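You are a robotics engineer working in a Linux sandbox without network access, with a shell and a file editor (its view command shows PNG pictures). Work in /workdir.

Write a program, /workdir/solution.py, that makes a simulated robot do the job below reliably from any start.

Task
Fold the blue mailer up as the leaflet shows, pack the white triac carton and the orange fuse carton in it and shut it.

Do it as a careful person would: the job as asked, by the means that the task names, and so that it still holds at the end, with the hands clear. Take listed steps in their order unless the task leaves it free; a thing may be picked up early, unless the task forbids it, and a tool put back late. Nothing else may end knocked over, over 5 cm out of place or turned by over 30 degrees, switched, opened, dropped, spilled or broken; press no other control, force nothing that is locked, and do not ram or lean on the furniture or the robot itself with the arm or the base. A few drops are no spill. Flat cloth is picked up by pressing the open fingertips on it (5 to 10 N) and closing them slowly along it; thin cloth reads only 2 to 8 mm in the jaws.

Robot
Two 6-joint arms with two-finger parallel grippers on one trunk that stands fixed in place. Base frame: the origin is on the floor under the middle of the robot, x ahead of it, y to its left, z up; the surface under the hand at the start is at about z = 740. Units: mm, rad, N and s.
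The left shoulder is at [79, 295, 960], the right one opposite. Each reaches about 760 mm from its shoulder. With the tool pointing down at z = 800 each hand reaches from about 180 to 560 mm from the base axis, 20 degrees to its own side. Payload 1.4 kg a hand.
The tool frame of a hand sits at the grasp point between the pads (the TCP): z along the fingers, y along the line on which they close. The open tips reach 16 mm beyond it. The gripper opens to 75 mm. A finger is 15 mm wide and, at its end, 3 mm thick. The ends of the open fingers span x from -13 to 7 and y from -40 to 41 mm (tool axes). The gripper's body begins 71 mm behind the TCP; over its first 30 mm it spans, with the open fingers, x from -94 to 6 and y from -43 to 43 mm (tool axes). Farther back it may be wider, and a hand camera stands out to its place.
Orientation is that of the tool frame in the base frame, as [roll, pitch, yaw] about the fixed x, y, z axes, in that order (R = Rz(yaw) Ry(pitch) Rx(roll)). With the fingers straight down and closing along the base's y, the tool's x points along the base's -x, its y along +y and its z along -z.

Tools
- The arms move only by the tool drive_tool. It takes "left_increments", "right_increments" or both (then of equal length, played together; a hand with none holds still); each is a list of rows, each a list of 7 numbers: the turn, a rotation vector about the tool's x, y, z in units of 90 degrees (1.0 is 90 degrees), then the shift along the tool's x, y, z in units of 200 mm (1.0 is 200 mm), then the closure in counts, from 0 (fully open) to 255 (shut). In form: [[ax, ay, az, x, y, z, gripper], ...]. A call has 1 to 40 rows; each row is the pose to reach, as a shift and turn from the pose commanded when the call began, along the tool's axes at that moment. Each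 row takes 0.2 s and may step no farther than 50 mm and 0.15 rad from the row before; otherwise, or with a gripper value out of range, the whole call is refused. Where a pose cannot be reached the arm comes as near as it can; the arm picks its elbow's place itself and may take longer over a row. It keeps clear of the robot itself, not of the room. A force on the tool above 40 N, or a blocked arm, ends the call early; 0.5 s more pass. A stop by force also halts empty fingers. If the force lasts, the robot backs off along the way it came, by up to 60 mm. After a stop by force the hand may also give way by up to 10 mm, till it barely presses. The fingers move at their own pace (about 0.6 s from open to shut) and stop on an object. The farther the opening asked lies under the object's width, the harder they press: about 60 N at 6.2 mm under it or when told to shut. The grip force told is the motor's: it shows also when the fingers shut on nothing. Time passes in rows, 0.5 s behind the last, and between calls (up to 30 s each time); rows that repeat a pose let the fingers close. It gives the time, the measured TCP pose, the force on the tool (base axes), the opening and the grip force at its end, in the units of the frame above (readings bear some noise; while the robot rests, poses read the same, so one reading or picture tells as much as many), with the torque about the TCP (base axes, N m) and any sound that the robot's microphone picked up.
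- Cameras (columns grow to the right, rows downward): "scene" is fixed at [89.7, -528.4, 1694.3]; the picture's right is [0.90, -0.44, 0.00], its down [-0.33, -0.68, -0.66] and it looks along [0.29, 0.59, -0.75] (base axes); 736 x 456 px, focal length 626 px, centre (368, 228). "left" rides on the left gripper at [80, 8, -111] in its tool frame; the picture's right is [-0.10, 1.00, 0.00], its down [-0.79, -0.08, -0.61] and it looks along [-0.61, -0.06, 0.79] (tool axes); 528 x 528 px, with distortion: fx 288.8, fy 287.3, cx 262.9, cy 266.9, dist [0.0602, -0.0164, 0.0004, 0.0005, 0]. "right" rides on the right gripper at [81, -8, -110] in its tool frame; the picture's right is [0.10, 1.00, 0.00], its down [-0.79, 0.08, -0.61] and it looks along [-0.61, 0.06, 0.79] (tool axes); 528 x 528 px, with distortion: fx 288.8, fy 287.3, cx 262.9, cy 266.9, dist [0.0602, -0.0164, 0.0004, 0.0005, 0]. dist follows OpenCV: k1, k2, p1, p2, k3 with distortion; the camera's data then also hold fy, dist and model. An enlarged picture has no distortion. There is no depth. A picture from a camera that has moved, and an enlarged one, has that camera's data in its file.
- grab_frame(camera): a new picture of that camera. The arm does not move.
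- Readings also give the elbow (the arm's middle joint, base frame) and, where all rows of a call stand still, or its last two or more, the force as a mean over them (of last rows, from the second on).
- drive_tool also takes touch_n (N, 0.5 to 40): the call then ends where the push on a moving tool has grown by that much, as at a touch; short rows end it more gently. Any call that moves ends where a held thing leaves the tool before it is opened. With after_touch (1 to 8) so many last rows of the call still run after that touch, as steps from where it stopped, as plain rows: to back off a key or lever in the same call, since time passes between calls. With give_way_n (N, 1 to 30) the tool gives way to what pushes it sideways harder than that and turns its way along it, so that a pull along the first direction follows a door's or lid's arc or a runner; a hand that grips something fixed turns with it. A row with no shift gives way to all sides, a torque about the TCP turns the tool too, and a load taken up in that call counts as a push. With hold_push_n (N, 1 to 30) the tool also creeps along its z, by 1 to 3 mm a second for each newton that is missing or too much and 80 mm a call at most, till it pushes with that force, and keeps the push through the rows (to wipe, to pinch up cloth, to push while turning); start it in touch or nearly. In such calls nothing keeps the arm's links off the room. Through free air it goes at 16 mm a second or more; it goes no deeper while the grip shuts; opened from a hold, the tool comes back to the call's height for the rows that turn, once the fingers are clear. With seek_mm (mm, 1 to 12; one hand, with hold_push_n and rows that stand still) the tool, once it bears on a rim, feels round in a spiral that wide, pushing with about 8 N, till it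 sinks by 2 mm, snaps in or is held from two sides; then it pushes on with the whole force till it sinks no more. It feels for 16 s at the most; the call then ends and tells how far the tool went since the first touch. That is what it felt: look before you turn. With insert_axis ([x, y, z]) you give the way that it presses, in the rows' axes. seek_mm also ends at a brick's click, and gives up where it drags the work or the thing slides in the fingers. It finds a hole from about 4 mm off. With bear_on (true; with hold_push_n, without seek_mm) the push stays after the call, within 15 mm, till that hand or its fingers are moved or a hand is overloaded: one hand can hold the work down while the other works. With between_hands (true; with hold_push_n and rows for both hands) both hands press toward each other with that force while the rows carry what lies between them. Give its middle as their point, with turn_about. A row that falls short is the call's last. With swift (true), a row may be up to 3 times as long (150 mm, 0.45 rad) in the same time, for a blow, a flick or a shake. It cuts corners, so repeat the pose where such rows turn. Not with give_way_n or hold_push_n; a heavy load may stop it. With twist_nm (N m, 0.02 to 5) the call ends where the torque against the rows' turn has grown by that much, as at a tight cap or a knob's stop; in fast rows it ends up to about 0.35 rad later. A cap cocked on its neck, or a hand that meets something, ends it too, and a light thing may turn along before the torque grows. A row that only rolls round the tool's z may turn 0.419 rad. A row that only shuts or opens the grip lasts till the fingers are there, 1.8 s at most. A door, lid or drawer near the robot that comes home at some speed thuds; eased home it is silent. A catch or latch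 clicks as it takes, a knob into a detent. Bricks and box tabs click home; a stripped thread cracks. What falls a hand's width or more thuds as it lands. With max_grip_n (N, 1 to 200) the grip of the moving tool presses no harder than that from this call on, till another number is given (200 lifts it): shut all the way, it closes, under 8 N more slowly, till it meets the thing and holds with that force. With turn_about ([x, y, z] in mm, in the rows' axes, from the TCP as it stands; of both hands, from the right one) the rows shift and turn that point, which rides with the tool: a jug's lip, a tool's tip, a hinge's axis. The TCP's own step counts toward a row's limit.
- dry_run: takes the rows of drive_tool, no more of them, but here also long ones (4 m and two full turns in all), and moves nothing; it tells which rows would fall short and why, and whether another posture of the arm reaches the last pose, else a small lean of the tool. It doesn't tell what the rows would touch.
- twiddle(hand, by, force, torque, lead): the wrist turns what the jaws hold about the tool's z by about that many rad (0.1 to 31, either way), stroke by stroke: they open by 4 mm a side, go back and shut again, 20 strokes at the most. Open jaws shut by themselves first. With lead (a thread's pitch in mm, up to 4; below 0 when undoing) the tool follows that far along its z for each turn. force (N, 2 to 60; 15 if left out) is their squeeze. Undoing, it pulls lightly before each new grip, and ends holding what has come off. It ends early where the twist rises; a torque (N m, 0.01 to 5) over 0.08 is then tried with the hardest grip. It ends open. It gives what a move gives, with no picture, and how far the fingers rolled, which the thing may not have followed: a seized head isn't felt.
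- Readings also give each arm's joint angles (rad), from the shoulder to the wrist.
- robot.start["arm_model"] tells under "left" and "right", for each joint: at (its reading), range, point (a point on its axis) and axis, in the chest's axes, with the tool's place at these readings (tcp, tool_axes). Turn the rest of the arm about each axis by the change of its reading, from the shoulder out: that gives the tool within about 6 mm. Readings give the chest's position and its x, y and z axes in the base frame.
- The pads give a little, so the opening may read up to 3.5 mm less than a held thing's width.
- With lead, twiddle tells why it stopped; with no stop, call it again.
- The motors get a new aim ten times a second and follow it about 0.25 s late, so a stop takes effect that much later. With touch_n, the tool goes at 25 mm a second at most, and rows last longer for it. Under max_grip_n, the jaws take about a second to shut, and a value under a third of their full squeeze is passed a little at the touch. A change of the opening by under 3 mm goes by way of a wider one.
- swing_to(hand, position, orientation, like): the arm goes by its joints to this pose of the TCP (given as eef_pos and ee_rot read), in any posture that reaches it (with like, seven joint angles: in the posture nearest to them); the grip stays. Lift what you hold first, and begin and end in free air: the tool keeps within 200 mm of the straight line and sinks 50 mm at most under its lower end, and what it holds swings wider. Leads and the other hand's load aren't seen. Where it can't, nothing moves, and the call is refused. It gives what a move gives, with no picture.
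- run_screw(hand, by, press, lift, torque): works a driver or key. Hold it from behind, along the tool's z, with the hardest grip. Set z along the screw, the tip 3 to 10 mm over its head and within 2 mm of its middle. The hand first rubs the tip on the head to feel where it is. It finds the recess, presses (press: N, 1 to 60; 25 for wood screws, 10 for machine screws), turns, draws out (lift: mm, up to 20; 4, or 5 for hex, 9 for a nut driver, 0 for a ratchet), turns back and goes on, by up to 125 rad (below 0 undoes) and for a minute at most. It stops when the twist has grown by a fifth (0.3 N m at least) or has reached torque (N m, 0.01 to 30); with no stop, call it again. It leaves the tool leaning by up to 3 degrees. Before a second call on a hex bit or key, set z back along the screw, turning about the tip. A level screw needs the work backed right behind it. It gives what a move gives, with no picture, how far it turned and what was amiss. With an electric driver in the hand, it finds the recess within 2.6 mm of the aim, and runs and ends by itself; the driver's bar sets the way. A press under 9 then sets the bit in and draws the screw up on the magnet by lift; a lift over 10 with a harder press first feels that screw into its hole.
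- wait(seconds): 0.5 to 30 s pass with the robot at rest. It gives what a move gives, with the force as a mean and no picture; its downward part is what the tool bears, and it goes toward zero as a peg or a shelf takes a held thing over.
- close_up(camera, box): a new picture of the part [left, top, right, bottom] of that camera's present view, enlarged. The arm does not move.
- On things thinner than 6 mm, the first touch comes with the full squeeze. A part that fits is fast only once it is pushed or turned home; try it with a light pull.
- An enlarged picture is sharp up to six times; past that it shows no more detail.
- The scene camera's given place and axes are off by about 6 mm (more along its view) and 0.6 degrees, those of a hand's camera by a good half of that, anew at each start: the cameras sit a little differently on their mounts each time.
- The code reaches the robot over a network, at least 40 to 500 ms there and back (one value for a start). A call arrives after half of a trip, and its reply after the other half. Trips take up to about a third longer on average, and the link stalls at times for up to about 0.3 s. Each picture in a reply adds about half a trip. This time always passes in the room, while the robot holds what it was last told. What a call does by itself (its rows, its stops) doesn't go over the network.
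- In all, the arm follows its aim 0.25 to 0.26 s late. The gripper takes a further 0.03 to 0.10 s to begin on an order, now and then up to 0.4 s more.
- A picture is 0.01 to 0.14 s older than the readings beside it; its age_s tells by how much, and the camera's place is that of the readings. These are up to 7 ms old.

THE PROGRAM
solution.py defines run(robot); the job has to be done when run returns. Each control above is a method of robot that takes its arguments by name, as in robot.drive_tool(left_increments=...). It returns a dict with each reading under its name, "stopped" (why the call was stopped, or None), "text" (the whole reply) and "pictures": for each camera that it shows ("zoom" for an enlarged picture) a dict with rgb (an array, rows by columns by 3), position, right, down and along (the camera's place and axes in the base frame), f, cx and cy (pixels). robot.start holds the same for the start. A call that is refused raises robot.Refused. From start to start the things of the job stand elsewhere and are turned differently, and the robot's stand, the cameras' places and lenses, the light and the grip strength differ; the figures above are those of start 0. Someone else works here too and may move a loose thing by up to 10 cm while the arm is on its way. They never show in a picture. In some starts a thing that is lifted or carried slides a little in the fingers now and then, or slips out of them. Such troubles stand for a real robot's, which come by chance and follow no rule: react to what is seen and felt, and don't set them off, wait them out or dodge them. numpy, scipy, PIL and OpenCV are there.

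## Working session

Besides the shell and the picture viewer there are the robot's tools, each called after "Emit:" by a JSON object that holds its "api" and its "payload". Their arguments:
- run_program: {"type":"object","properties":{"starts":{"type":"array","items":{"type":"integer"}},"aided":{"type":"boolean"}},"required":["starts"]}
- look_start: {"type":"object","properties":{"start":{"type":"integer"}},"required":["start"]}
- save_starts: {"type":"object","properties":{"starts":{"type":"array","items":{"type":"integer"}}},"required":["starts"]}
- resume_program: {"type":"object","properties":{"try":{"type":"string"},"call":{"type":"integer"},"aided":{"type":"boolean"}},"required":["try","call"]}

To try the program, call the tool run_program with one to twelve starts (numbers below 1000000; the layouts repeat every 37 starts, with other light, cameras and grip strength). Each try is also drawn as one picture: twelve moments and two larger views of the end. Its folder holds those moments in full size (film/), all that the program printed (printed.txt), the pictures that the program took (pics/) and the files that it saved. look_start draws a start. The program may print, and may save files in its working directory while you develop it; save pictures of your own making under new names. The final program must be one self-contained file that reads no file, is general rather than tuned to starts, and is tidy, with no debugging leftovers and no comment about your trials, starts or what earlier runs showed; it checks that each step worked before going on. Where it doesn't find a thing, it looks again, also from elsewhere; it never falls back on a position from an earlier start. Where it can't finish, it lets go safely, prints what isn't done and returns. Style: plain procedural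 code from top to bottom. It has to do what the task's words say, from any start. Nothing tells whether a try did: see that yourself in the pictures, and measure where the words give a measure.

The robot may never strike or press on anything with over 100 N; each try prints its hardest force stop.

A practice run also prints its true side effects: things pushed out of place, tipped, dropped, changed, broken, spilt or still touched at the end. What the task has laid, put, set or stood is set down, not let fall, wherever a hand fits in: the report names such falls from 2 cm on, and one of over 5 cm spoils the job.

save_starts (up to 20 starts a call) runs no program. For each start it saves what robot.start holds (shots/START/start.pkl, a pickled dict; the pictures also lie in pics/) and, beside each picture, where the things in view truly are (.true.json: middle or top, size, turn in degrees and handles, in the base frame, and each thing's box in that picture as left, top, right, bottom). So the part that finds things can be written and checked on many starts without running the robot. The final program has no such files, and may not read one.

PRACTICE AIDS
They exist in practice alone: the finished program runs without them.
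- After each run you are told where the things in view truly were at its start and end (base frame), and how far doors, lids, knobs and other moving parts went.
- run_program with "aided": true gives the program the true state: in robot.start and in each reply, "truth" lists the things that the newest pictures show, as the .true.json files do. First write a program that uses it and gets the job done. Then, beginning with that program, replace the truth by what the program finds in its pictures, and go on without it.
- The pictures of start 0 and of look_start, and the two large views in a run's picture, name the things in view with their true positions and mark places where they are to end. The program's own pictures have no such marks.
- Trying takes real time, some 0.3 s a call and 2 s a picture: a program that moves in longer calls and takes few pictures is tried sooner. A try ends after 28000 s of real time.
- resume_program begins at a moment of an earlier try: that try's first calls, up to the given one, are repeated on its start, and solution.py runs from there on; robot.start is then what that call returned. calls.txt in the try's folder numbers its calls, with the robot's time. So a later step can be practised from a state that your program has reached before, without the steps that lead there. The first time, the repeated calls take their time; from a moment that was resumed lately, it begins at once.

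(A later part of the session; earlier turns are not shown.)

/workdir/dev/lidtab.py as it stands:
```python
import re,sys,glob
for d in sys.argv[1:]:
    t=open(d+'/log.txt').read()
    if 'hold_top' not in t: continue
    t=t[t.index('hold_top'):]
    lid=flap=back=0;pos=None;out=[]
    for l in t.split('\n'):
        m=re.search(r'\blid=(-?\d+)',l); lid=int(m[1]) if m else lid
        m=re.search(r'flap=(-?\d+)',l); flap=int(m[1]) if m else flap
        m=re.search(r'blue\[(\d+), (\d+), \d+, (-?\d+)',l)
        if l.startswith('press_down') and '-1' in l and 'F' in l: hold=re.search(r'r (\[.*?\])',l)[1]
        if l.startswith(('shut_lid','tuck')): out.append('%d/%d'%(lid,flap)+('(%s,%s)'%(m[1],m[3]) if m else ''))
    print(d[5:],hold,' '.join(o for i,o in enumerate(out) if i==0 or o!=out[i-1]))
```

```bash
cd /workdir; ls; ls src dev; wc -l src/*; python3 dev/lidtab.py runs/067_start*
```

```text
build.sh
dev
last.sh
mont.py
pics
runs
shots
solution.py
src
start0
dev:
base0.py
cal.pkl
cal0.py
cal2.pkl
check.py
dbg.py
dry.py
dry2.py
exp.py
exp_scoop.py
fing.pkl
flat.py
geo.py
kin0.py
layouts.pkl
lib0.py
lidtab.py
mot.py
mv0.py
off.py
rect.py
shots.py
shw.py
sides0.py
sub.py
t1.py
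t10.py
t11.py
t12.py
t13.py
t2.py
t3.py
t4.py
t5.py
t6.py
t7.py
t8.py
t9.py
track.py
vis.py
walls0.py
z_dry3.py
z_full.py

src:
a_geo.py
b_mot.py
c_vis.py
d_table.py
e_lay.py
f_box.py
g_fold.py
h_shut.py
i_run.py
z_dbg.py
z_exp.py
  258 src/a_geo.py
  228 src/b_mot.py
  275 src/c_vis.py
  110 src/d_table.py
  292 src/e_lay.py
  139 src/f_box.py
  369 src/g_fold.py
  230 src/h_shut.py
   28 src/i_run.py
   99 src/z_dbg.py
    1 src/z_exp.py
 2029 total
067_start11 [90  1 63] 0/0 6/109 6/114 14/118 22/118 32/118 41/118 50/121 56/121 59/119 65/121 69/118 69/102 80/98 91/88
067_start16 [89 -7 59] 0/0 4/114 12/117 22/120 32/120 41/120 50/124 52/124 56/124 62/117 70/118 68/102 78/98 90/90 91/88
067_start19 [88 -4 61] -1/0 4/113 11/116 24/119 34/117 42/124 51/132 49/118 57/116 63/116 68/116 68/102 79/98 90/89
067_start37 [91 -4 61] 2/0 11/101 5/120 12/125 21/125 26/128 26/133(398,-89) 26/133(395,-87) 28/141(392,-85) 34/137 47/130(394,-85) 53/130 58/130 63/130 63/102(398,-85) 77/99(395,-85) 90/89
067_start38 [88 -1 61] -1/0 3/117 10/119 19/119 30/119 39/119 44/124 50/124 50/121 56/118 62/117 68/117 68/102 77/99 90/90
067_start39 [88 -3 60] 0/0 5/110 5/116 13/122 22/122 31/122 40/122 48/122 54/122 58/122 62/122 69/121 69/102 80/98 90/89
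067_start40 [91 -5 60] 0/0 18/38 21/38 24/38 38/38 35/38 33/38 43/38 52/38 61/38 72/38 79/38 84/38 86/33 86/31 76/34 84/34 87/24 87/17 87/28 56/33
067_start43 [89 -3 61] 0/0 5/113 13/113 24/113 36/113 46/119 56/119 59/119 64/123 66/123 68/102 78/99 91/89
067_start44 [88 -5 61] 0/0 4/110 4/115 13/115 23/115 36/115 47/115 58/115 66/115 66/102 76/99 88/91 91/88
067_start46 [93 -5 60] 0/0 2/115 10/120 21/120 32/123 42/123 52/123 56/128 58/128 63/126 68/120 68/102 80/98 91/89
067_start47 [91 -5 61] -1/0 5/116 13/116 23/116 34/116 44/122 54/122 59/125 61/125 65/122 69/120 69/102 79/98 91/89
067_start48 [90 -2 63] 0/0 6/113 14/116 24/116 34/116 43/118 52/118 58/118 62/118 66/118 71/115 71/100 81/96 92/87
```

```bash
cd /workdir; cat src/h_shut.py
```

```text
# ------------------------------------------------------------------------------------------------ packing
def packing_pose(x, y=4, heading=0):
    """The pose of the hand that holds a carton at this place on the box's floor."""
    return tool((x + GRIP_OFFSET * sin(heading), y - GRIP_OFFSET * cos(heading), CARD + 7), (0, -30), heading)


def put_inside(name, x):
    T = packing_pose(x)
    set_down(name, T)
    T = state["aim"]["right"]
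    go("right", shifted(T, (0, -15, 55)), tool((30, -35, 120), (0, -30)))
    grip("right", 75)


def carry_in(name, x):
    """Picks a carton up, lifts it over the side wall and sets it down in the box."""
    if pick_up(name, lambda carton: packing_grasp(carton, state["mailer"])) is None:
        return
    way = ((190, -12, 40), (140, -12, 70), (44, -12, 70), (35, -4, 36), (x, 0, 28 if x > 0 or state["inside"] else 14))
    if carry(name, *(shifted(packing_pose(0), shift) for shift in way)):
        return put_inside(name, x)
    rise("right")
    grip("right", 75, max_grip_n=200)


def move_aside(name):
    """Takes a carton from the middle of the box's floor to its side."""
    x, y, heading = state["inside"][name]
    T = packing_pose(x, y, heading)
    travel("right", shifted(T, (0, -15, 85)), gap=2 * CARTONS[name][1] + 18)
    if take(name, T):
        carry(name, above(T, 10))
    put_inside(name, np.copysign(35, x))


def look_inside():
    """Finds the cartons that lie flat on the box's floor: their x, y and heading in the mailer's frame."""
    grid = table_grid(np.arange(-80, 69), np.arange(-37, 51), CARD + CARTON_HEIGHT - TABLE).swapaxes(0, 1)
    pic = view_box("right", 150, -110, 260)
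    colours, free = colours_at(pic, at(state["mailer"], grid)), np.ones(grid.shape[:2], np.uint8)
    bright = colours[..., 0] > 0.45 * np.nanpercentile(pic["image"][..., 0], 90)
    state["inside"] = {}
    for name, mask in (("orange", blueness(colours) < -0.25), ("white", bright)):
        for contour in cv2.findContours(free * mask, cv2.RETR_EXTERNAL, cv2.CHAIN_APPROX_SIMPLE)[0]:
            outline = cv2.convexHull(contour)
            if cv2.contourArea(outline) > 2.6 * np.prod(CARTONS[name]):
                centre, _, angle = cv2.minAreaRect(outline)
                state["inside"][name] = (*(grid[0, 0, :2] + centre), (angle + 45) % 90 - 45)
                free = cv2.erode(cv2.fillConvexPoly(free, outline, 0), np.ones((7, 7), np.uint8))
    look("right")


def pack():
    rest("left")
    for _ in range(9):
        outside = [name for name in CARTONS if name not in state["inside"]]
        if not outside:
            return
        packed, (x, _, _) = next(iter(state["inside"].items()), (None, (32, 0, 0)))
        if abs(x) < 22:
            move_aside(packed)
        else:
            clear_cartons(outside[:1], state["mailer"])
            carry_in(outside[0], -np.copysign(35, x))
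        look_inside()
    raise RuntimeError("the cartons could not be put in the box")


# ------------------------------------------------------------------------------------------------ wings, flap and lid
def hold_front(hand):
    s, F = OUT[hand], panel_frames({"front": 87})["front"]
    T = pose(at(F, (27 * s, -85, CARD / 2)), along_panel(F, (0, 1), (s, 0), 47))
    travel(hand, shifted(T, (90 * s, 0, 70)), dwell=0, gap=26)
    go(hand, shifted(T, (20 * s, 0, 50)))
    go(hand, T, speed=90)
    grip(hand, 0, 3)
    go(hand, (T, (0, 0, -10)), speed=40)
    return pinching(hand)


def leave_front(hand):
    go(hand, state["aim"][hand], speed=60)
    grip(hand, 26, 3)
    draw_back(hand, (20 * OUT[hand], 0, 50), (130 * OUT[hand], 10, 80))


def hold_top(hand):
    """Pins the box with the fingertips on the top of a side wall. Tells whether they stayed on it."""
    s = OUT[hand]
    T = tool((88 * s, 0, 64), (36 * s, -10))
    travel(hand, shifted(T, (50 * s, -10, 50)), dwell=0, gap=0)
    go(hand, above(T, 10), dwell=2)
    off = (at(in_mailer(hand), TIP) - (88 * s, 0, 74)) * (1, 0, 0)
    press_down(hand, shifted(T, -off), 16, above(shifted(T, -off), 6))
    if at(in_mailer(hand), TIP)[2] > 52:
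        return True
    T = true_pose(hand)
    go(hand, above(T, TABLE + 100 - at(T, TIP)[2]))
    look(hand)
    return False


def leave_top(hand):
    draw_back(hand, (80 * OUT[hand], -10, 60))


def pinch_and_turn(hand, name, spot, slant, peak, lid_give):
    """Pinches a panel that hangs on the upright lid and breaks its crease."""
    def stop(angle):
        F = panel_frames({"back": 88, "lid": np.interp(angle, [0, 27, 60], [0, lid_give, 0]), name: angle})[name]
        return pose(at(F, (*spot, CARD / 2)), along_panel(F, (0, -1), (OUT[hand], 0), slant))

    travel(hand, shifted(backed_off(stop(0), 70), (0, -15, 0)), dwell=0, gap=40)
    go(hand, backed_off(stop(0), 50))
    go(hand, stop(0), speed=90)
    grip(hand, 0, 3)
    if not pinching(hand):
        return withdraw(hand)
    go(hand, *map(stop, (10, 20, 27)), speed=80)
    go(hand, *map(stop, np.linspace(38, peak, 5)), speed=80, dwell=3)
    go(hand, *map(stop, np.linspace(peak, 42, 4)[1:]), speed=120)
    grip(hand, 30, 3)
    go(hand, backed_off(state["aim"][hand], 60))
    return True


def sweeping(hand, name, spot, slant, tilt, angle, force=0, clear=0, behind=9, give=0):
    """One fingertip on the outside of a panel that hangs on the lid, and the other finger behind the lid."""
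    angles = {"back": 87 + min(give, 4), "lid": max(give - 4, 0), name: angle}
    frames = panel_frames(angles)
    R = along_panel(panel_frames({**angles, name: tilt})[name], (0, -1), (OUT[hand], 0), slant)
    tip = at(frames[name], (*spot, -clear - 1.8 * (angle < 90)))
    gap = max(at(inv(frames["lid"]), tip)[2] + behind, 0)
    return pose(tip, R, fingertip(R, frames["lid"][:3, 2], gap)), force * frames[name][:3, 2], gap


def sweep(hand, stop, start, peak, give):
    """Pushes a panel of the lid on from where it rests; the lid gives way forward by up to `give` meanwhile."""
    def pushing(angle):
        return stop(angle, 2, give=give * np.interp(angle, [45, 70, 90, 115], [1, 0.8, 0.5, 0]))

    T, _, gap = stop(start - 8, clear=10)
    go(hand, (backed_off(T, 45), NO_FORCE, gap), T)
    go(hand, stop(start, 1, give=give / 2), pushing(start + 5), pushing(start + 15), speed=70)
    go(hand, pushing(76), pushing(90), speed=70)
    go(hand, *map(pushing, np.linspace(90, peak, 4)[1:]), speed=70)


def fold_wing(hand):
    """Breaks a wing's crease, then squeezes the wing against the lid, so that it comes to rest square."""
    s, name = OUT[hand], hand + " wing"
    stop = partial(sweeping, hand, name, (121 * s, 176), 62, 10)
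    if hold_front(other(hand)) and (state["angles"][name] > 20 or pinch_and_turn(hand, name, (106 * s, 176), 45, 75, 0)):
        sweep(hand, stop, 40, 135, 0)
        go(hand, stop(156, behind=0), speed=50, dwell=15)
        go(hand, *map(stop, (135, 115, 100, 85)), stop(80, clear=12), speed=90)
        go(hand, shifted(state["aim"][hand], (25 * s, 0, 0)), tool((170 * s, 0, 150), (45 * s, -15), 70 * s))
    leave_front(other(hand))
    stand_by(other(hand))
    return stands(hand, {name: 90}, 20)


def lid_in_fingers():
    """The lid angle that the left hand's fingertips allow, how far along the lid they are, the flap's angle, and how
    far down the flap the other fingertip is."""
    T = in_mailer("left")
    on_flap, on_lid = sorted((at(T, (4, s * read_gap("left") / 2, TIP[2]))[1:] - (55.5, 63.3) for s in (-1, 1)),
                             key=lambda point: point[0])
    along = np.linalg.norm(on_lid)
    lid = np.degrees(np.arctan2(-on_lid[0], on_lid[1]) + np.arcsin(CARD / 2 / along))
    way = on_flap - 110 * np.array([-sin(lid), cos(lid)])
    down = np.linalg.norm(way)
    return lid, along, np.degrees(np.arctan2(-way[0], way[1]) + np.arcsin(min(CARD / 2 / down, 1))) % 360 - lid, down


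def shut_lid():
    """The left hand folds the flap, and brings the lid down with the flap held under it, so that the flap goes in
    behind the front wall. Then it lets the flap go and presses the lid home."""
    x, tucked = 12, 118

    def stop(lid, lean, flap, force, inward=0.0, deeper=0.0, along=None, gap=None):
        frames = panel_frames({"back": min(91, 87 + lid), "lid": max(lid - 4, 0), "flap": flap})
        outward, inside = frames["lid"][:3, 1:3].T
        R = along_panel(panel_frames({"back": 90, "lid": lean})["lid"], (0, -1), (-1, 0), 35)
        if along is None:
            across, on_flap = R[:, 1] * np.sign(R[:, 1] @ inside), at(frames["flap"], (x, 265.4, 0))
            gap = at(inv(frames["lid"]), on_flap)[2] / (across @ inside)
            tip = on_flap - gap * across - deeper * outward
        else:
            tip = at(frames["lid"], (x, 118.4 + along, 0))
        return pose(tip, R, fingertip(R, -inside, gap, 4)), force * inside - inward * outward, gap

    persist("the box could not be held down", hold_top, "right")
    travel("left", tool((-130, 20, 250), (-35, -10), -70), dwell=0)
    pinch_and_turn("left", "flap", (-46, 250), 42, 80, 10)
    sweep("left", partial(sweeping, "left", "flap", (x, 265), 35, 0), 42, 116, 19)
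    deeper = 0.0
    for aim, lean, force in ((4, -5, -0.5), (14, 3, 0.7), (24, 12, 2.3), (34, 21, 2.3), (44, 30, 1.4), (54, 38, 1),
                             (61, 43, 1), (66, 47, 1), (71, 50, 1), (75, 52, 1.2)):
        for _ in range(3):
            go("left", stop(aim, lean, tucked, force, 3, deeper), speed=50)
            lid, along, flap, down = lid_in_fingers()
            print("      est", np.round([aim, lid, along, flap, down, deeper]), at(in_mailer("right"), TIP))
            deeper = np.clip(deeper + 0.7 * np.radians(tucked - flap) * down, -6, 10)
            if abs(flap - tucked) < 6:
                break
        if lid > 67:
            break
    last = partial(stop, along=along, gap=60)
    go("left", last(73, 25, 104, 1.5, gap=36), last(74, 10, 101, 1.5, gap=44), last(75, 8, 101, 1.5), speed=50)
    for aim, force in ((84, 3), (93, 4), (93, 10)):
        go("left", last(aim, 8, 90, force), speed=50)
    pause(5)
    go("left", last(93, 8, 90, 0), last(88, 8, 90, 0), speed=40)
    go("left", above(state["aim"]["left"], 60), speed=60)
    leave_top("right")
    stand_by("right")
    state["angles"]["flap"] = 90
    look("left", {"lid": 90})
    return state["angles"]["lid"] > 82


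def close_box():
    for hand in ("right", "left"):
        persist("the %s wing of the lid does not stay folded" % hand, fold_wing, hand)
        save("wing" + hand)
    if not shut_lid():
        raise RuntimeError("the lid does not stay shut")
```

```bash
cd /workdir; ls runs/067_start40 runs/067_start40/film; sed -n '/SAVED wingleft/,$p' runs/067_start40/log.txt | cut -c1-260 | head -120
```

```text
runs/067_start40:
calls.txt
film
film.png
log.txt
pics
printed.txt
shot003.pkl
shot005.pkl
shot007.pkl
shot009.pkl
shot011.pkl
shot015.pkl
shot017.pkl
shot019.pkl
shot021.pkl
shot023.pkl
shot027.pkl
shot030.pkl
shot032.pkl
shot034.pkl
shot036.pkl
shot038.pkl
shot040.pkl
shot043.pkl
shot054.pkl
shot056.pkl
shot058.pkl
shot060.pkl
shot063.pkl
shot066.pkl
shot082.pkl
shot085.pkl
shot099.pkl
shot102.pkl
shot105.pkl
shot107.pkl
shot109.pkl
shot111.pkl
shot113.pkl
shot115.pkl
shot117.pkl
shot121.pkl
shot123.pkl
shot125.pkl
shot127.pkl
shot129.pkl
shot131.pkl
shot133.pkl
shot139.pkl
shot165.pkl
shot183.pkl
shot205.pkl
shot241.pkl
shot255.pkl
shot291.pkl
shot296.pkl
shot300.pkl
shot302.pkl
shot304.pkl
shot306.pkl
shot308.pkl
shot324.pkl
shot326.pkl
shot329.pkl
shot331.pkl
shot333.pkl
shot335.pkl
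shot337.pkl
shot353.pkl
shot355.pkl
shot383.pkl
shot411.pkl
shot455.pkl
solution.py
state_box.pkl
state_earsleft.pkl
state_earsright.pkl
state_front.pkl
state_laid.pkl
state_packed.pkl
state_side.pkl
state_walls.pkl
state_wingleft.pkl
state_wingright.pkl

runs/067_start40/film:
00_0s.png
01_42s.png
02_68s.png
03_104s.png
04_154s.png
05_221s.png
06_277s.png
07_409s.png
08_566s.png
09_738s.png
10_821s.png
11_938s.png
SAVED wingleft call 412 t 850.1
hold_top:1764 #413 r [137 -10 114] off [-1  0  0] F [0 0 1] g0.0/37 
hold_top:1765 #414 r [88 -2 75] off [ 0 -2  1] F [0 0 0] g0.0/36 
press_down:1346 #415 r [88 -1 70] off [ 0 -1  0] F [1 0 1] g0.0/36 
press_down:1347 #416 r [91 -5 60] off [ 3 -5 -4] F [  0   0 -15] g0.0/36 
shut_lid:1867 #417 l [-128   19  247] off [ 2 -1 -3] F [-1 -1  3] g74.9/0 
pinch_and_turn:1786 #418 l [-93  49 246] off [ 0 -2  0] F [0 0 0] g40.0/0 
pinch_and_turn:1787 #419 l [-79  62 231] off [ 1 -2 -1] F [-1  0  1] g40.0/0 
pinch_and_turn:1788 #420 l [-45  62 192] off [ 1 -1 -3] F [-1  0  1] g40.0/0 
pinch_and_turn:1789 #421 l [-45  63 190] off [ 1  0 -4] F [-1 -1  2] g2.2/50 lid=2
pinch_and_turn:1792 #422 l [-46  25 185] off [ 0 -6 -5] F [1 1 0] g2.2/50 lid=14 flap=20
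pinch_and_turn:1793 #423 l [-46  40 177] off [ 0 -1 -1] F [0 0 0] g2.2/50 lid=2 flap=75
pinch_and_turn:1794 #424 l [-46  36 185] off [ 0 -1 -3] F [-1 -2  1] g2.2/50 lid=6 flap=40
pinch_and_turn:1795 #425 l [-46  36 189] off [0 0 1] F [0 0 0] g30.1/0 lid=1 flap=38
pinch_and_turn:1796 #426 l [-87   7 220] off [-1  2  1] F [ 0 -1  0] g30.1/0 
sweep:1816 #427 l [ 13  68 215] off [1 0 4] F [0 0 0] g20.2/0 
sweep:1817 #428 l [ 12  12 190] off [ 0 -2  1] F [ 0  0 -2] g38.7/0 back=91 lid=15 flap=52
sweep:1818 #429 l [ 12  39 177] off [0 9 4] F [ 0 -1 -3] g46.7/0 lid=18 flap=41
sweep:1819 #430 l [ 12  58 172] off [ 0  4 13] F [ 1  1 -6] g43.8/1 lid=10 flap=38
shut_lid:1874 #431 l [ 12  39 167] off [-2  1 10] F [ 2  1 -7] g34.6/0 lid=18
      est [  4.   0. 101. 103.  34.   0.] [89.8 -5.4 60.2]
shut_lid:1874 #432 l [ 12  34 164] off [-2 -4 13] F [ 3  2 -9] g34.9/1 lid=21
      est [  4.   3.  97. 105.  34.   6.] [89.8 -5.3 60.2]
shut_lid:1874 #433 l [ 12  29 161] off [ -3 -10  14] F [  3   3 -10] g34.9/1 lid=24
      est [  4.   7.  94. 105.  33.  10.] [89.8 -5.3 60.2]
shut_lid:1874 #434 l [ 12  19 136] off [-2 -5 -6] F [ 0  1 -2] g34.6/0 lid=38
      est [ 14.  16.  74. 132.  42.  10.] [89.8 -5.4 60.2]
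shut_lid:1874 #435 l [ 11  22 141] off [-3 -1 -8] F [-1 -1  0] g34.6/0 lid=35
      est [ 14.  13.  79. 129.  41.   3.] [89.8 -5.4 60.2]
shut_lid:1874 #436 l [ 10  21 146] off [-4 -1 -8] F [-1 -1  0] g34.6/0 lid=33
      est [ 14.  13.  84. 124.  38.  -3.] [89.8 -5.4 60.2]
shut_lid:1874 #437 l [  9   4 141] off [-5 -1 -9] F [ 0 -2 -1] g34.6/0 lid=43
      est [ 24.  24.  86. 118.  36.  -6.] [89.8 -5.5 60.2]
shut_lid:1874 #438 l [  9  -9 132] off [-5  0 -7] F [ 0 -2 -2] g34.6/0 lid=52
      est [ 34.  34.  88. 116.  35.  -6.] [89.8 -5.5 60.2]
shut_lid:1874 #439 l [  8 -19 124] off [-6  1 -3] F [ 1  0 -3] g34.6/0 lid=61
      est [ 44.  42.  89. 115.  35.  -5.] [89.8 -5.5 60.2]
shut_lid:1874 #440 l [  8 -27 108] off [-6  1 -3] F [ 0  0 -2] g34.6/0 lid=72
      est [ 54.  52.  87. 117.  35.  -4.] [89.8 -5.5 60.2]
shut_lid:1874 #441 l [  9 -30  98] off [-5  2 -2] F [ 2  3 -4] g36.2/0 lid=79
      est [ 61.  58.  85. 118.  37.  -3.] [89.7 -5.5 60.2]
shut_lid:1874 #442 l [  9 -32  90] off [-5  3 -2] F [ 1  1 -3] g36.2/0 lid=84
      est [ 66.  63.  84. 118.  37.  -3.] [89.7 -5.5 60.2]
shut_lid:1874 #443 l [  9 -32  87] off [-5  4  3] F [ 1  2 -2] g36.2/0 lid=86 flap=33
      est [ 71.  65.  83. 120.  38.  -3.] [89.7 -5.5 60.2]
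shut_lid:1874 #444 l [ 11 -31  86] off [-3  7  9] F [ 3  4 -5] g36.2/0 flap=31
      est [ 75.  65.  83. 123.  40.  -4.] [89.7 -5.5 60.2]
shut_lid:1883 #445 l [ 12 -59  83] off [-2 -6 -5] F [-2 -1  3] g60.2/1 lid=76 flap=34
shut_lid:1885 #446 l [ 12 -62  70] off [-2 -5 -5] F [-1 -1  0] g60.2/0 lid=84
shut_lid:1885 #447 l [ 12 -62  65] off [-2 -4  3] F [ 3  2 -8] g60.2/0 lid=87 flap=24
shut_lid:1885 #448 l [ 11 -63  63] off [-3 -5  1] F [  2   1 -12] g60.2/0 flap=17
shut_lid:1887 #450 l [ 13 -60  69] off [-1 -3  0] F [0 0 0] g60.2/0 flap=28
shut_lid:1888 #451 l [ 14 -59 131] off [ 0 -2  2] F [ 0  0 -1] g60.2/0 lid=56 flap=33
draw_back:1353 #452 r [167 -11 121] off [-1 -1 -3] F [1 0 1] g0.0/37 
stand_by:1272 #453 r [221 -22 128] off [ 1 -2 -2] F [0 0 0] g0.0/37 
view_box:1279 #454 l [-103  -72  182] off [-1 -2 -1] F [0 0 0] g74.9/0 lid=54
  MEASURE #455 l True moved [0.1 0.3 0. ] {'lid': 60} err [ 1.6  1.1 -0.3]
stand_by:1272 #456 l [-219  -21  129] off [ 1 -1 -1] F [0 0 1] g74.9/0 
Not done: shut the lid (the lid does not stay shut).
let_go:1912 #457 l [-220  -21  129] off [ 0 -1 -1] F [0 0 1] g74.9/0 
let_go:1913 #458 l [-220  -21  129] off [ 0 -1 -1] F [0 0 1] g74.9/0 
let_go:1914 #459 l [-220  -21  129] off [ 0 -1 -1] F [0 0 1] g74.9/0 
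let_go:1912 #460 r [221 -23 129] off [ 1 -3 -1] F [0 0 0] g0.0/36 
let_go:1913 #461 r [222 -25 127] off [ 2 -4 -3] F [0 0 1] g19.8/0 
let_go:1914 #462 r [222 -25 127] off [ 2 -4 -3] F [0 0 1] g19.8/0 
rest:688 #463 l [-305 -106  164] off [0 0 0] F [0 0 0] g74.9/0 
rest:688 #464 r [ 534 -170  164] off [ 1 -1  0] F [0 0 1] g74.9/0 
```

```bash
cd /workdir; cat src/b_mot.py; cat src/f_box.py
```

```text
# ------------------------------------------------------------------------------------------------ read and true poses
# An arm's errors: shift and tilt of its foot, six joint offsets, then shift and turn of its camera.
ERROR_MEAN = np.array([0, 0, 0, 0, -0.8, 0, 0, 0, 0, 0, 0, 0, 0, 0, 0, 0, 0.0])
ERROR_SPREAD = np.array([7, 2, 2, 0.4, 0.7, 1.0, 0.6, 0.5, 2, 1.5, 2, 3, 3, 3, 0.35, 0.35, 0.35])
LINK_WEIGHTS = ((1, (20, 0, 132), 15.0), (2, (150, 0, 324), 10.0), (3, (265, 0, 290), 5.0), (5, (265, 0, 190), 9.0))
SAG = np.radians([0, 0.04, 0.04, 0.28, 0.1, 0])  # for each N m, unseen by the motors
SLACK = np.radians([0, 0.02, 0, 0.15, 0.12, 0])
WIND_UP = np.radians([0.13, 0.03, 0.01, 0.02, 0.05, 0.04])  # lag of a link behind its motor
STICTION = np.radians([0.28, 0.68, 0.52, 0.4, 0.41, 0.4])  # lag of a motor behind its command
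STIFFNESS = np.array([80, 80, 80, 11, 11, 11.0])  # N m/rad


def read_pose(hand):
    reply = state["reply"]
    return frame(reply[hand + "_eef_pos"], Rot.from_euler("xyz", reply[hand + "_ee_rot"]).as_matrix())


def read_gap(hand):
    return state["reply"][hand + "_finger_gap"]


def droop(hand, q):
    """How far each joint bends under the arm's weight."""
    frames = link_frames(hand, q)
    torque = np.zeros(6)
    for i in range(1, 5):
        point, axis = at(frames[i], JOINT_POINT[i]), frames[i][:3, :3] @ JOINT_AXIS[i]
        for link, centre, weight in LINK_WEIGHTS:
            if link >= i:
                arm = at(frames[link], centre) - point
                torque[i] += weight * (axis[1] * arm[0] - axis[0] * arm[1]) / 1000
    return SAG * torque + SLACK * np.tanh(torque / 0.1)


def foot_error(hand, error):
    return frame(FOOT[hand] + error[:3], rx(error[3]) @ ry(error[4])) @ frame(-FOOT[hand])


def bent_joints(hand):
    q = joints_for(hand, read_pose(hand))[0]
    return q + droop(hand, q) - WIND_UP * state["way"][hand]


def bent_pose(hand, q, error):
    return foot_error(hand, error) @ forward(hand, q + np.radians(error[5:11]))


def true_pose(hand):
    return bent_pose(hand, bent_joints(hand), state["error"][hand])


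def true_mount(hand, error):
    """The hand camera's pose in the tool frame."""
    return frame(error[11:14]) @ state["mount"][hand] @ twist(np.r_[0, 0, 0, np.radians(error[14:17])])


def motor_joints(hand, T):
    """The joint readings at which the tool truly has the pose T, and their margin to the limits."""
    error = state["error"][hand]
    q, margin = joints_for(hand, inv(foot_error(hand, error)) @ T)
    q = q - np.radians(error[5:11]) - droop(hand, q)
    return q, min(margin, np.min(q - JOINT_LOW), np.min(JOINT_HIGH - q))


def reachable(hand, T, margin=0.03):
    return motor_joints(hand, T)[1] > margin


def within_reach(hand, T):
    """The pose, leaned about the fingertips by as little as it takes for the arm to reach it."""
    for _ in range(15):
        if reachable(hand, T):
            return T
        T = max((about(at(T, TIP), axis, 2) @ T for axis in np.vstack([np.eye(3), -np.eye(3)])),
                key=lambda leaned: motor_joints(hand, leaned)[1])
    raise RuntimeError("the %s hand cannot reach %s" % (hand, np.round(T[:3, 3])))


# ------------------------------------------------------------------------------------------------ moving
def between(A, B, t):
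    """The pose part of the way from A to B, with the fingertips on a straight line."""
    R = A[:3, :3] @ cv2.Rodrigues(t * rotvec(A[:3, :3].T @ B[:3, :3]))[0]
    return frame((1 - t) * at(A, TIP) + t * at(B, TIP) - R @ TIP, R)


def rows_needed(A, B, step, turn_step):
    return int(np.ceil(max(np.linalg.norm(at(B, TIP) - at(A, TIP)) / step,
                           np.linalg.norm(rotvec(A[:3, :3].T @ B[:3, :3])) / turn_step, 0.5)))


def increment(start, T, gap):
    step = inv(start) @ T
    return [*(rotvec(step[:3, :3]) / (np.pi / 2)).tolist(), *(step[:3, 3] / 200).tolist(),
            float(np.clip(255 * (1 - gap / 75), 0, 255))]


def send(commands, **options):
    """Plays a list of (commanded pose, opening) for each hand that moves. Tells whether it got to the end."""
    rows = {hand: [(state["command"][hand], state["gap"][hand])] for hand in commands}
    for k in range(max(len(stops) for stops in commands.values())):
        steps = {hand: (rows[hand][-1][0], *stops[min(k, len(stops) - 1)]) for hand, stops in commands.items()}
        n = max(rows_needed(A, B, 42, 0.14) for A, B, _ in steps.values())
        for hand, (A, B, gap) in steps.items():
            rows[hand] += [(between(A, B, (i + 1) / n), gap) for i in range(n)]
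    total = max(len(stops) for stops in rows.values())
    for first in range(1, total, 40):
        call, before = {}, {hand: read_pose(hand) for hand in HANDS}
        for hand in commands:
            part = rows[hand][first:first + 40]
            call[hand + "_increments"] = [increment(state["command"][hand], T, gap) for T, gap in part]
            state["command"][hand], state["gap"][hand] = part[-1]
        reply = state["reply"] = state["robot"].drive_tool(**call, **options)
        state["clicks"] += reply["text"].count("click")
        short = re.search(r"row (\d+): .*?short by ([\d.]+) mm", reply["text"])
        if reply["stopped"]:
            done = min(first - 1 + int(re.search(r"\d+|$", reply["stopped"])[0] or 1), total - 1)
            rest = {hand: rows[hand][done:] if hand in commands else [(state["command"][hand], state["gap"][hand])]
                    for hand in HANDS}
            state["command"] = {hand: read_pose(hand) if hand in commands else before[hand] for hand in HANDS}
            state["adrift"] = set(HANDS)
            if "left the tool" in reply["stopped"]:
                # Card that shifts between the fingers ends a call and slackens both arms: take up the load and go on.
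                return send({hand: [(between(state["command"][hand], stops[0][0], t), stops[0][1]) for t in (0.3, 0.6)]
                             + stops for hand, stops in rest.items()}, **options)
        elif short:
            for hand in commands:
                (A, _), (B, _) = rows[hand][first - 2 + int(short[1]):][:2]
                step = np.linalg.norm(B[:3, 3] - A[:3, 3]) + 1e-6
                state["command"][hand] = between(B, A, min(float(short[2]) / step, 1))
                state["adrift"].add(hand)
        if reply["stopped"] or short:
            for hand in HANDS if reply["stopped"] else commands:
                state["aim"][hand], state["force"][hand] = true_pose(hand), np.zeros(3)
            return False
    return True


def settle_command(hand):
    """A stop leaves the commanded pose known only roughly; in free air, an absolute move makes it exact again."""
    T = state["command"][hand]
    try:
        state["reply"] = state["robot"].swing_to(
            hand=hand, position=T[:3, 3].tolist(), orientation=Rot.from_matrix(T[:3, :3]).as_euler("xyz").tolist(),
            like=state["reply"][hand + "_joint angles"])
        state["adrift"].discard(hand)
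    except state["robot"].Refused:
        pass


def move(paths, speed=150, dwell=1):
    """Takes the hands through lists of true poses at about `speed` mm/s. A pose may come in a tuple with the force
    (mailer frame) that the fingertips are to exert there, and after that the opening."""
    commands = {}
    for hand, stops in paths.items():
        rows, T, force, gap = [], state["aim"][hand], state["force"][hand], state["gap"][hand]
        for stop in stops:
            goal, push, opening = (*stop, gap)[:3] if isinstance(stop, tuple) else (stop, NO_FORCE, gap)
            goal, push = within_reach(hand, goal), state["mailer"][:3, :3] @ push
            n = max(rows_needed(T, goal, speed * 0.2, min(0.12, speed * 0.002)),
                    int(np.linalg.norm(push - force) / 4), int(abs(opening - gap) / (speed * 0.2)))
            notches = max(1, int(abs(opening - gap) / 4))
            rows += [(between(T, goal, t), force + t * (push - force),
                      gap + round(t * notches) / notches * (opening - gap)) for t in np.arange(1, n + 1) / n]
            T, force, gap = goal, push, opening
        last, way, commands[hand] = motor_joints(hand, state["aim"][hand])[0], state["way"][hand], []
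        for T, force, gap in rows + rows[-1:] * dwell:
            q = motor_joints(hand, T)[0]
            way = np.clip(way + (q - last) / np.radians(0.12), -1, 1)
            lead = way * (STICTION + WIND_UP) + levers(hand, q) @ force / STIFFNESS
            commands[hand].append((forward(hand, q + lead), gap))
            last = q
        state["aim"][hand], state["force"][hand], state["way"][hand] = T, force, way
    return send(commands)


def go(hand, *stops, speed=150, dwell=1, gap=None):
    """Moves one hand; with `gap` its fingers go to that opening as it sets out."""
    if gap is not None:
        state["gap"][hand] = gap
    return move({hand: stops}, speed, dwell)


def travel(hand, T, speed=200, dwell=2, gap=None):
    """Takes the fingertips straight to a pose while the hand turns the way that its joints allow."""
    if hand in state["adrift"]:
        settle_command(hand)
    A = state["aim"][hand]
    first, last = joints_for(hand, A)[0], joints_for(hand, within_reach(hand, T))[0]
    n = rows_needed(A, T, 120, 0.5) + int(abs(last[5] - first[5]))
    stops = []
    for t in np.arange(1, n) / n:
        R = forward(hand, first + t * (last - first))[:3, :3]
        stops.append(frame((1 - t) * at(A, TIP) + t * at(T, TIP) - R @ TIP, R))
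    if not go(hand, *stops, T, speed=speed, dwell=dwell, gap=gap):
        settle_command(hand)
        go(hand, T, speed=speed, dwell=dwell)


def grip(hand, gap, rows=4, **options):
    return send({hand: [(state["command"][hand], gap)] * rows}, **options)


def pose(tip, R, point=TIP):
    """The tool pose with this orientation that puts a point of the tool at `tip`, both in the mailer's frame."""
    return state["mailer"] @ frame(np.asarray(tip, float) - R @ point, R)


def tool(tip, lean=(0, 0), edge=0):
    """A pose whose hand leans toward the mailer's x and y, with its straight edge facing front (0) or right (90)."""
    return pose(tip, axes((*-np.tan(np.radians(lean)), -1), (sin(edge), -cos(edge), 0)))


def shifted(T, v):
    return frame(state["mailer"][:3, :3] @ v) @ T


def above(T, height):
    return frame(height * UP) @ T


def backed_off(T, distance):
    return T @ frame((0, 0, -distance))


def in_mailer(hand):
    return inv(state["mailer"]) @ true_pose(hand)




# ------------------------------------------------------------------------------------------------ seeing the box
def dense_outline(corners):
    """A panel's outline with its corners and a point about every 5 mm."""
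    corners = np.c_[corners, np.zeros(len(corners))]
    return np.vstack([np.linspace(a, b, int(np.linalg.norm(b - a) / 5) + 1, endpoint=False)
                      for a, b in zip(corners, np.roll(corners, -1, 0))])


OUTLINES = {name: dense_outline(panel[3]) for name, panel in PANELS.items()}
CREASES = list(PANELS)[1:]


def outlines_in(pic, shape):
    """Pixels on the outline of each panel's near face. A shape is the mailer's x, y, heading and fold angles."""
    seen, points = inv(pic["pose"]) @ planar(shape), []
    for name, F in panel_frames(dict(zip(CREASES, shape[3:]))).items():
        F = seen @ F
        points.append(at(F, OUTLINES[name] + CARD * UP * (F[:3, 2] @ F[:3, 3] < 0)))
    return np.split(project(pic, np.vstack(points)), np.cumsum([len(p) for p in points[:-1]]))


def closed(mask):
    return cv2.morphologyEx(np.uint8(mask), cv2.MORPH_CLOSE, np.ones((7, 7), np.uint8))


def silhouette(pic, outlines):
    mask = np.zeros(pic["rgb"].shape[:2], np.uint8)
    for outline in outlines:
        cv2.fillPoly(mask, [np.int32(np.clip(outline, -3000, 3000) * 8)], 1, shift=3)
    return closed(mask)


def distances(mask):
    return cv2.distanceTransform(np.uint8(mask == 0), cv2.DIST_L2, 5)


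def card_in(pic):
    """Which pixels show blue card, and which show something else than card or a hand."""
    hidden, seen = np.uint8(np.isnan(pic["image"][..., 0])), inv(pic["pose"]) @ pic["other hand"]
    for finger in fingers(pic["other gap"]):
        points = at(seen, np.vstack([finger, HAND_CORNERS[:4]]))
        if points[:, 2].min() > 20:
            cv2.fillConvexPoly(hidden, cv2.convexHull(np.int32(project(pic, points))), 1)
    card = closed(cv2.medianBlur(np.uint8(blueness(pic["image"]) > 0.2), 3)) > 0
    return card & (hidden == 0), ~card & (hidden == 0)


def fit_shape(pic, expected, leeway):
    """The shape near the expected one whose outline fits the picture, and the share of that outline which does."""
    card, plain = card_in(pic)
    vote = np.float32(plain) - np.float32(card)
    outside = cv2.GaussianBlur(distances(card) - distances(plain) + 0.5 * -vote - 0.4, (0, 0), 0.7)
    known = distances(~card & ~plain) * np.pad(np.ones(np.subtract(card.shape, 6), np.float32), 3)

    def cost(shape):
        return np.sum(vote * silhouette(pic, outlines_in(pic, shape))) + 12 * np.sum(((shape - expected) / leeway) ** 2)

    shape, loose = expected, np.flatnonzero(leeway > 4)
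    for step in (4, 2, 1, 2, 1, 0.5, 0.25):
        for k in loose:
            tries = [shape + step * n * min(leeway[k], 12) * np.eye(len(shape))[k] for n in (0, -1, 1, -2, 2)]
            shape = min(tries, key=cost)
    for scale in (5, 3, 1.5, 1):
        outlines = outlines_in(pic, shape)
        pixels = np.vstack(outlines)[None]
        rim = (sample(distances(silhouette(pic, outlines) == 0), pixels)[0] < 1.6) & (sample(known, pixels)[0] > 3)
        if rim.sum() < 60:
            return expected, 0.0

        def misses(v):
            across = np.nan_to_num(sample(outside, np.vstack(outlines_in(pic, v))[None, rim])[0]) / scale
            return np.r_[np.sign(across) * np.sqrt(np.log1p(across ** 2)), (v - expected) / leeway]

        fit = least_squares(misses, shape, jac=lambda v: np.transpose(
            [(misses(v + d) - misses(v - d)) / 0.5 for d in 0.25 * np.eye(len(v))]), max_nfev=5)
        shape = fit.x
    return shape, np.mean(np.abs(fit.fun[:rim.sum()]) < 1.27)


def measure(pic, folded):
    """Updates the mailer's place and fold angles from a picture; `folded` gives the angles that the panels just
    worked on should have. Tells whether the mailer was seen."""
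    angles = {**state["angles"], **folded}
    expected = np.r_[planar_values(state["mailer"]), [angles.get(name, 0.0) for name in CREASES]]
    shape, agreement = fit_shape(pic, expected, np.r_[20, 20, 6, [15 if name in folded else 2 for name in CREASES]])
    if agreement > 0.6:
        state["mailer"], state["angles"] = planar(shape), dict(zip(CREASES, shape[3:]))
    return agreement > 0.6


def ear_angle(pic, hand, wall):
    """The angle at which an ear's brown top edge shows best against the blue around it."""
    name = "%s %s ear" % (hand, wall)
    edge = along_edges([(104, 114.8, 0), (117.4, 113.6, 0), (142.6, 99.6, 0)], 3, False)[0]
    edge = edge * (OUT[hand], 1 if wall == "back" else -1, 0)

    def contrast(angle):
        F = state["mailer"] @ panel_frames({**state["angles"], name: angle})[name]
        blue = np.nan_to_num(blueness(colours_at(pic, at(F, edge[:, None] + np.arange(-6, 10)[:, None] * UP))))
        return np.mean(np.minimum(blue[:, 0], blue[:, -1]) - blue[:, 3:-3].min(1))

    return max(range(-15, 125, 5), key=contrast)


def stand_by(hand):
    """Takes a hand to where it waits, up and out beside the box."""
    travel(hand, tool((220 * OUT[hand], -20, 130), (25 * OUT[hand], -15), 20 * OUT[hand]), dwell=0)


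def view_box(hand, out, ahead, height):
    """A picture of the box from this place on the hand's side of it."""
    s, M = OUT[hand], state["mailer"]
    rise(hand)
    travel(hand, viewing(at(M, (out * s, ahead, height)), at(M, (35 * s, 10, 35)), M[:3, :3] @ (s, -0.8, 0)), gap=75)
    return shoot(hand)


def look(hand, folded=()):
    """Measures the mailer, from one place after another till it is seen. Gives the picture."""
    for eye in ((200, -160, 250), (240, -100, 300), (170, -170, 340)):
        pic = view_box(hand, *eye)
        if measure(pic, dict(folded)):
            stand_by(hand)
            return pic
    raise RuntimeError("the mailer was lost from sight")


def stands(hand, folded, tolerance=15):
    """Looks whether the panels have these angles."""
    look(hand, folded)
    return all(abs(state["angles"][name] - angle) < tolerance for name, angle in folded.items())


def persist(complaint, step, *arguments):
    """Repeats a step till it tells that it has worked."""
    if not any(step(*arguments) for _ in range(3)):
        raise RuntimeError(complaint)
```

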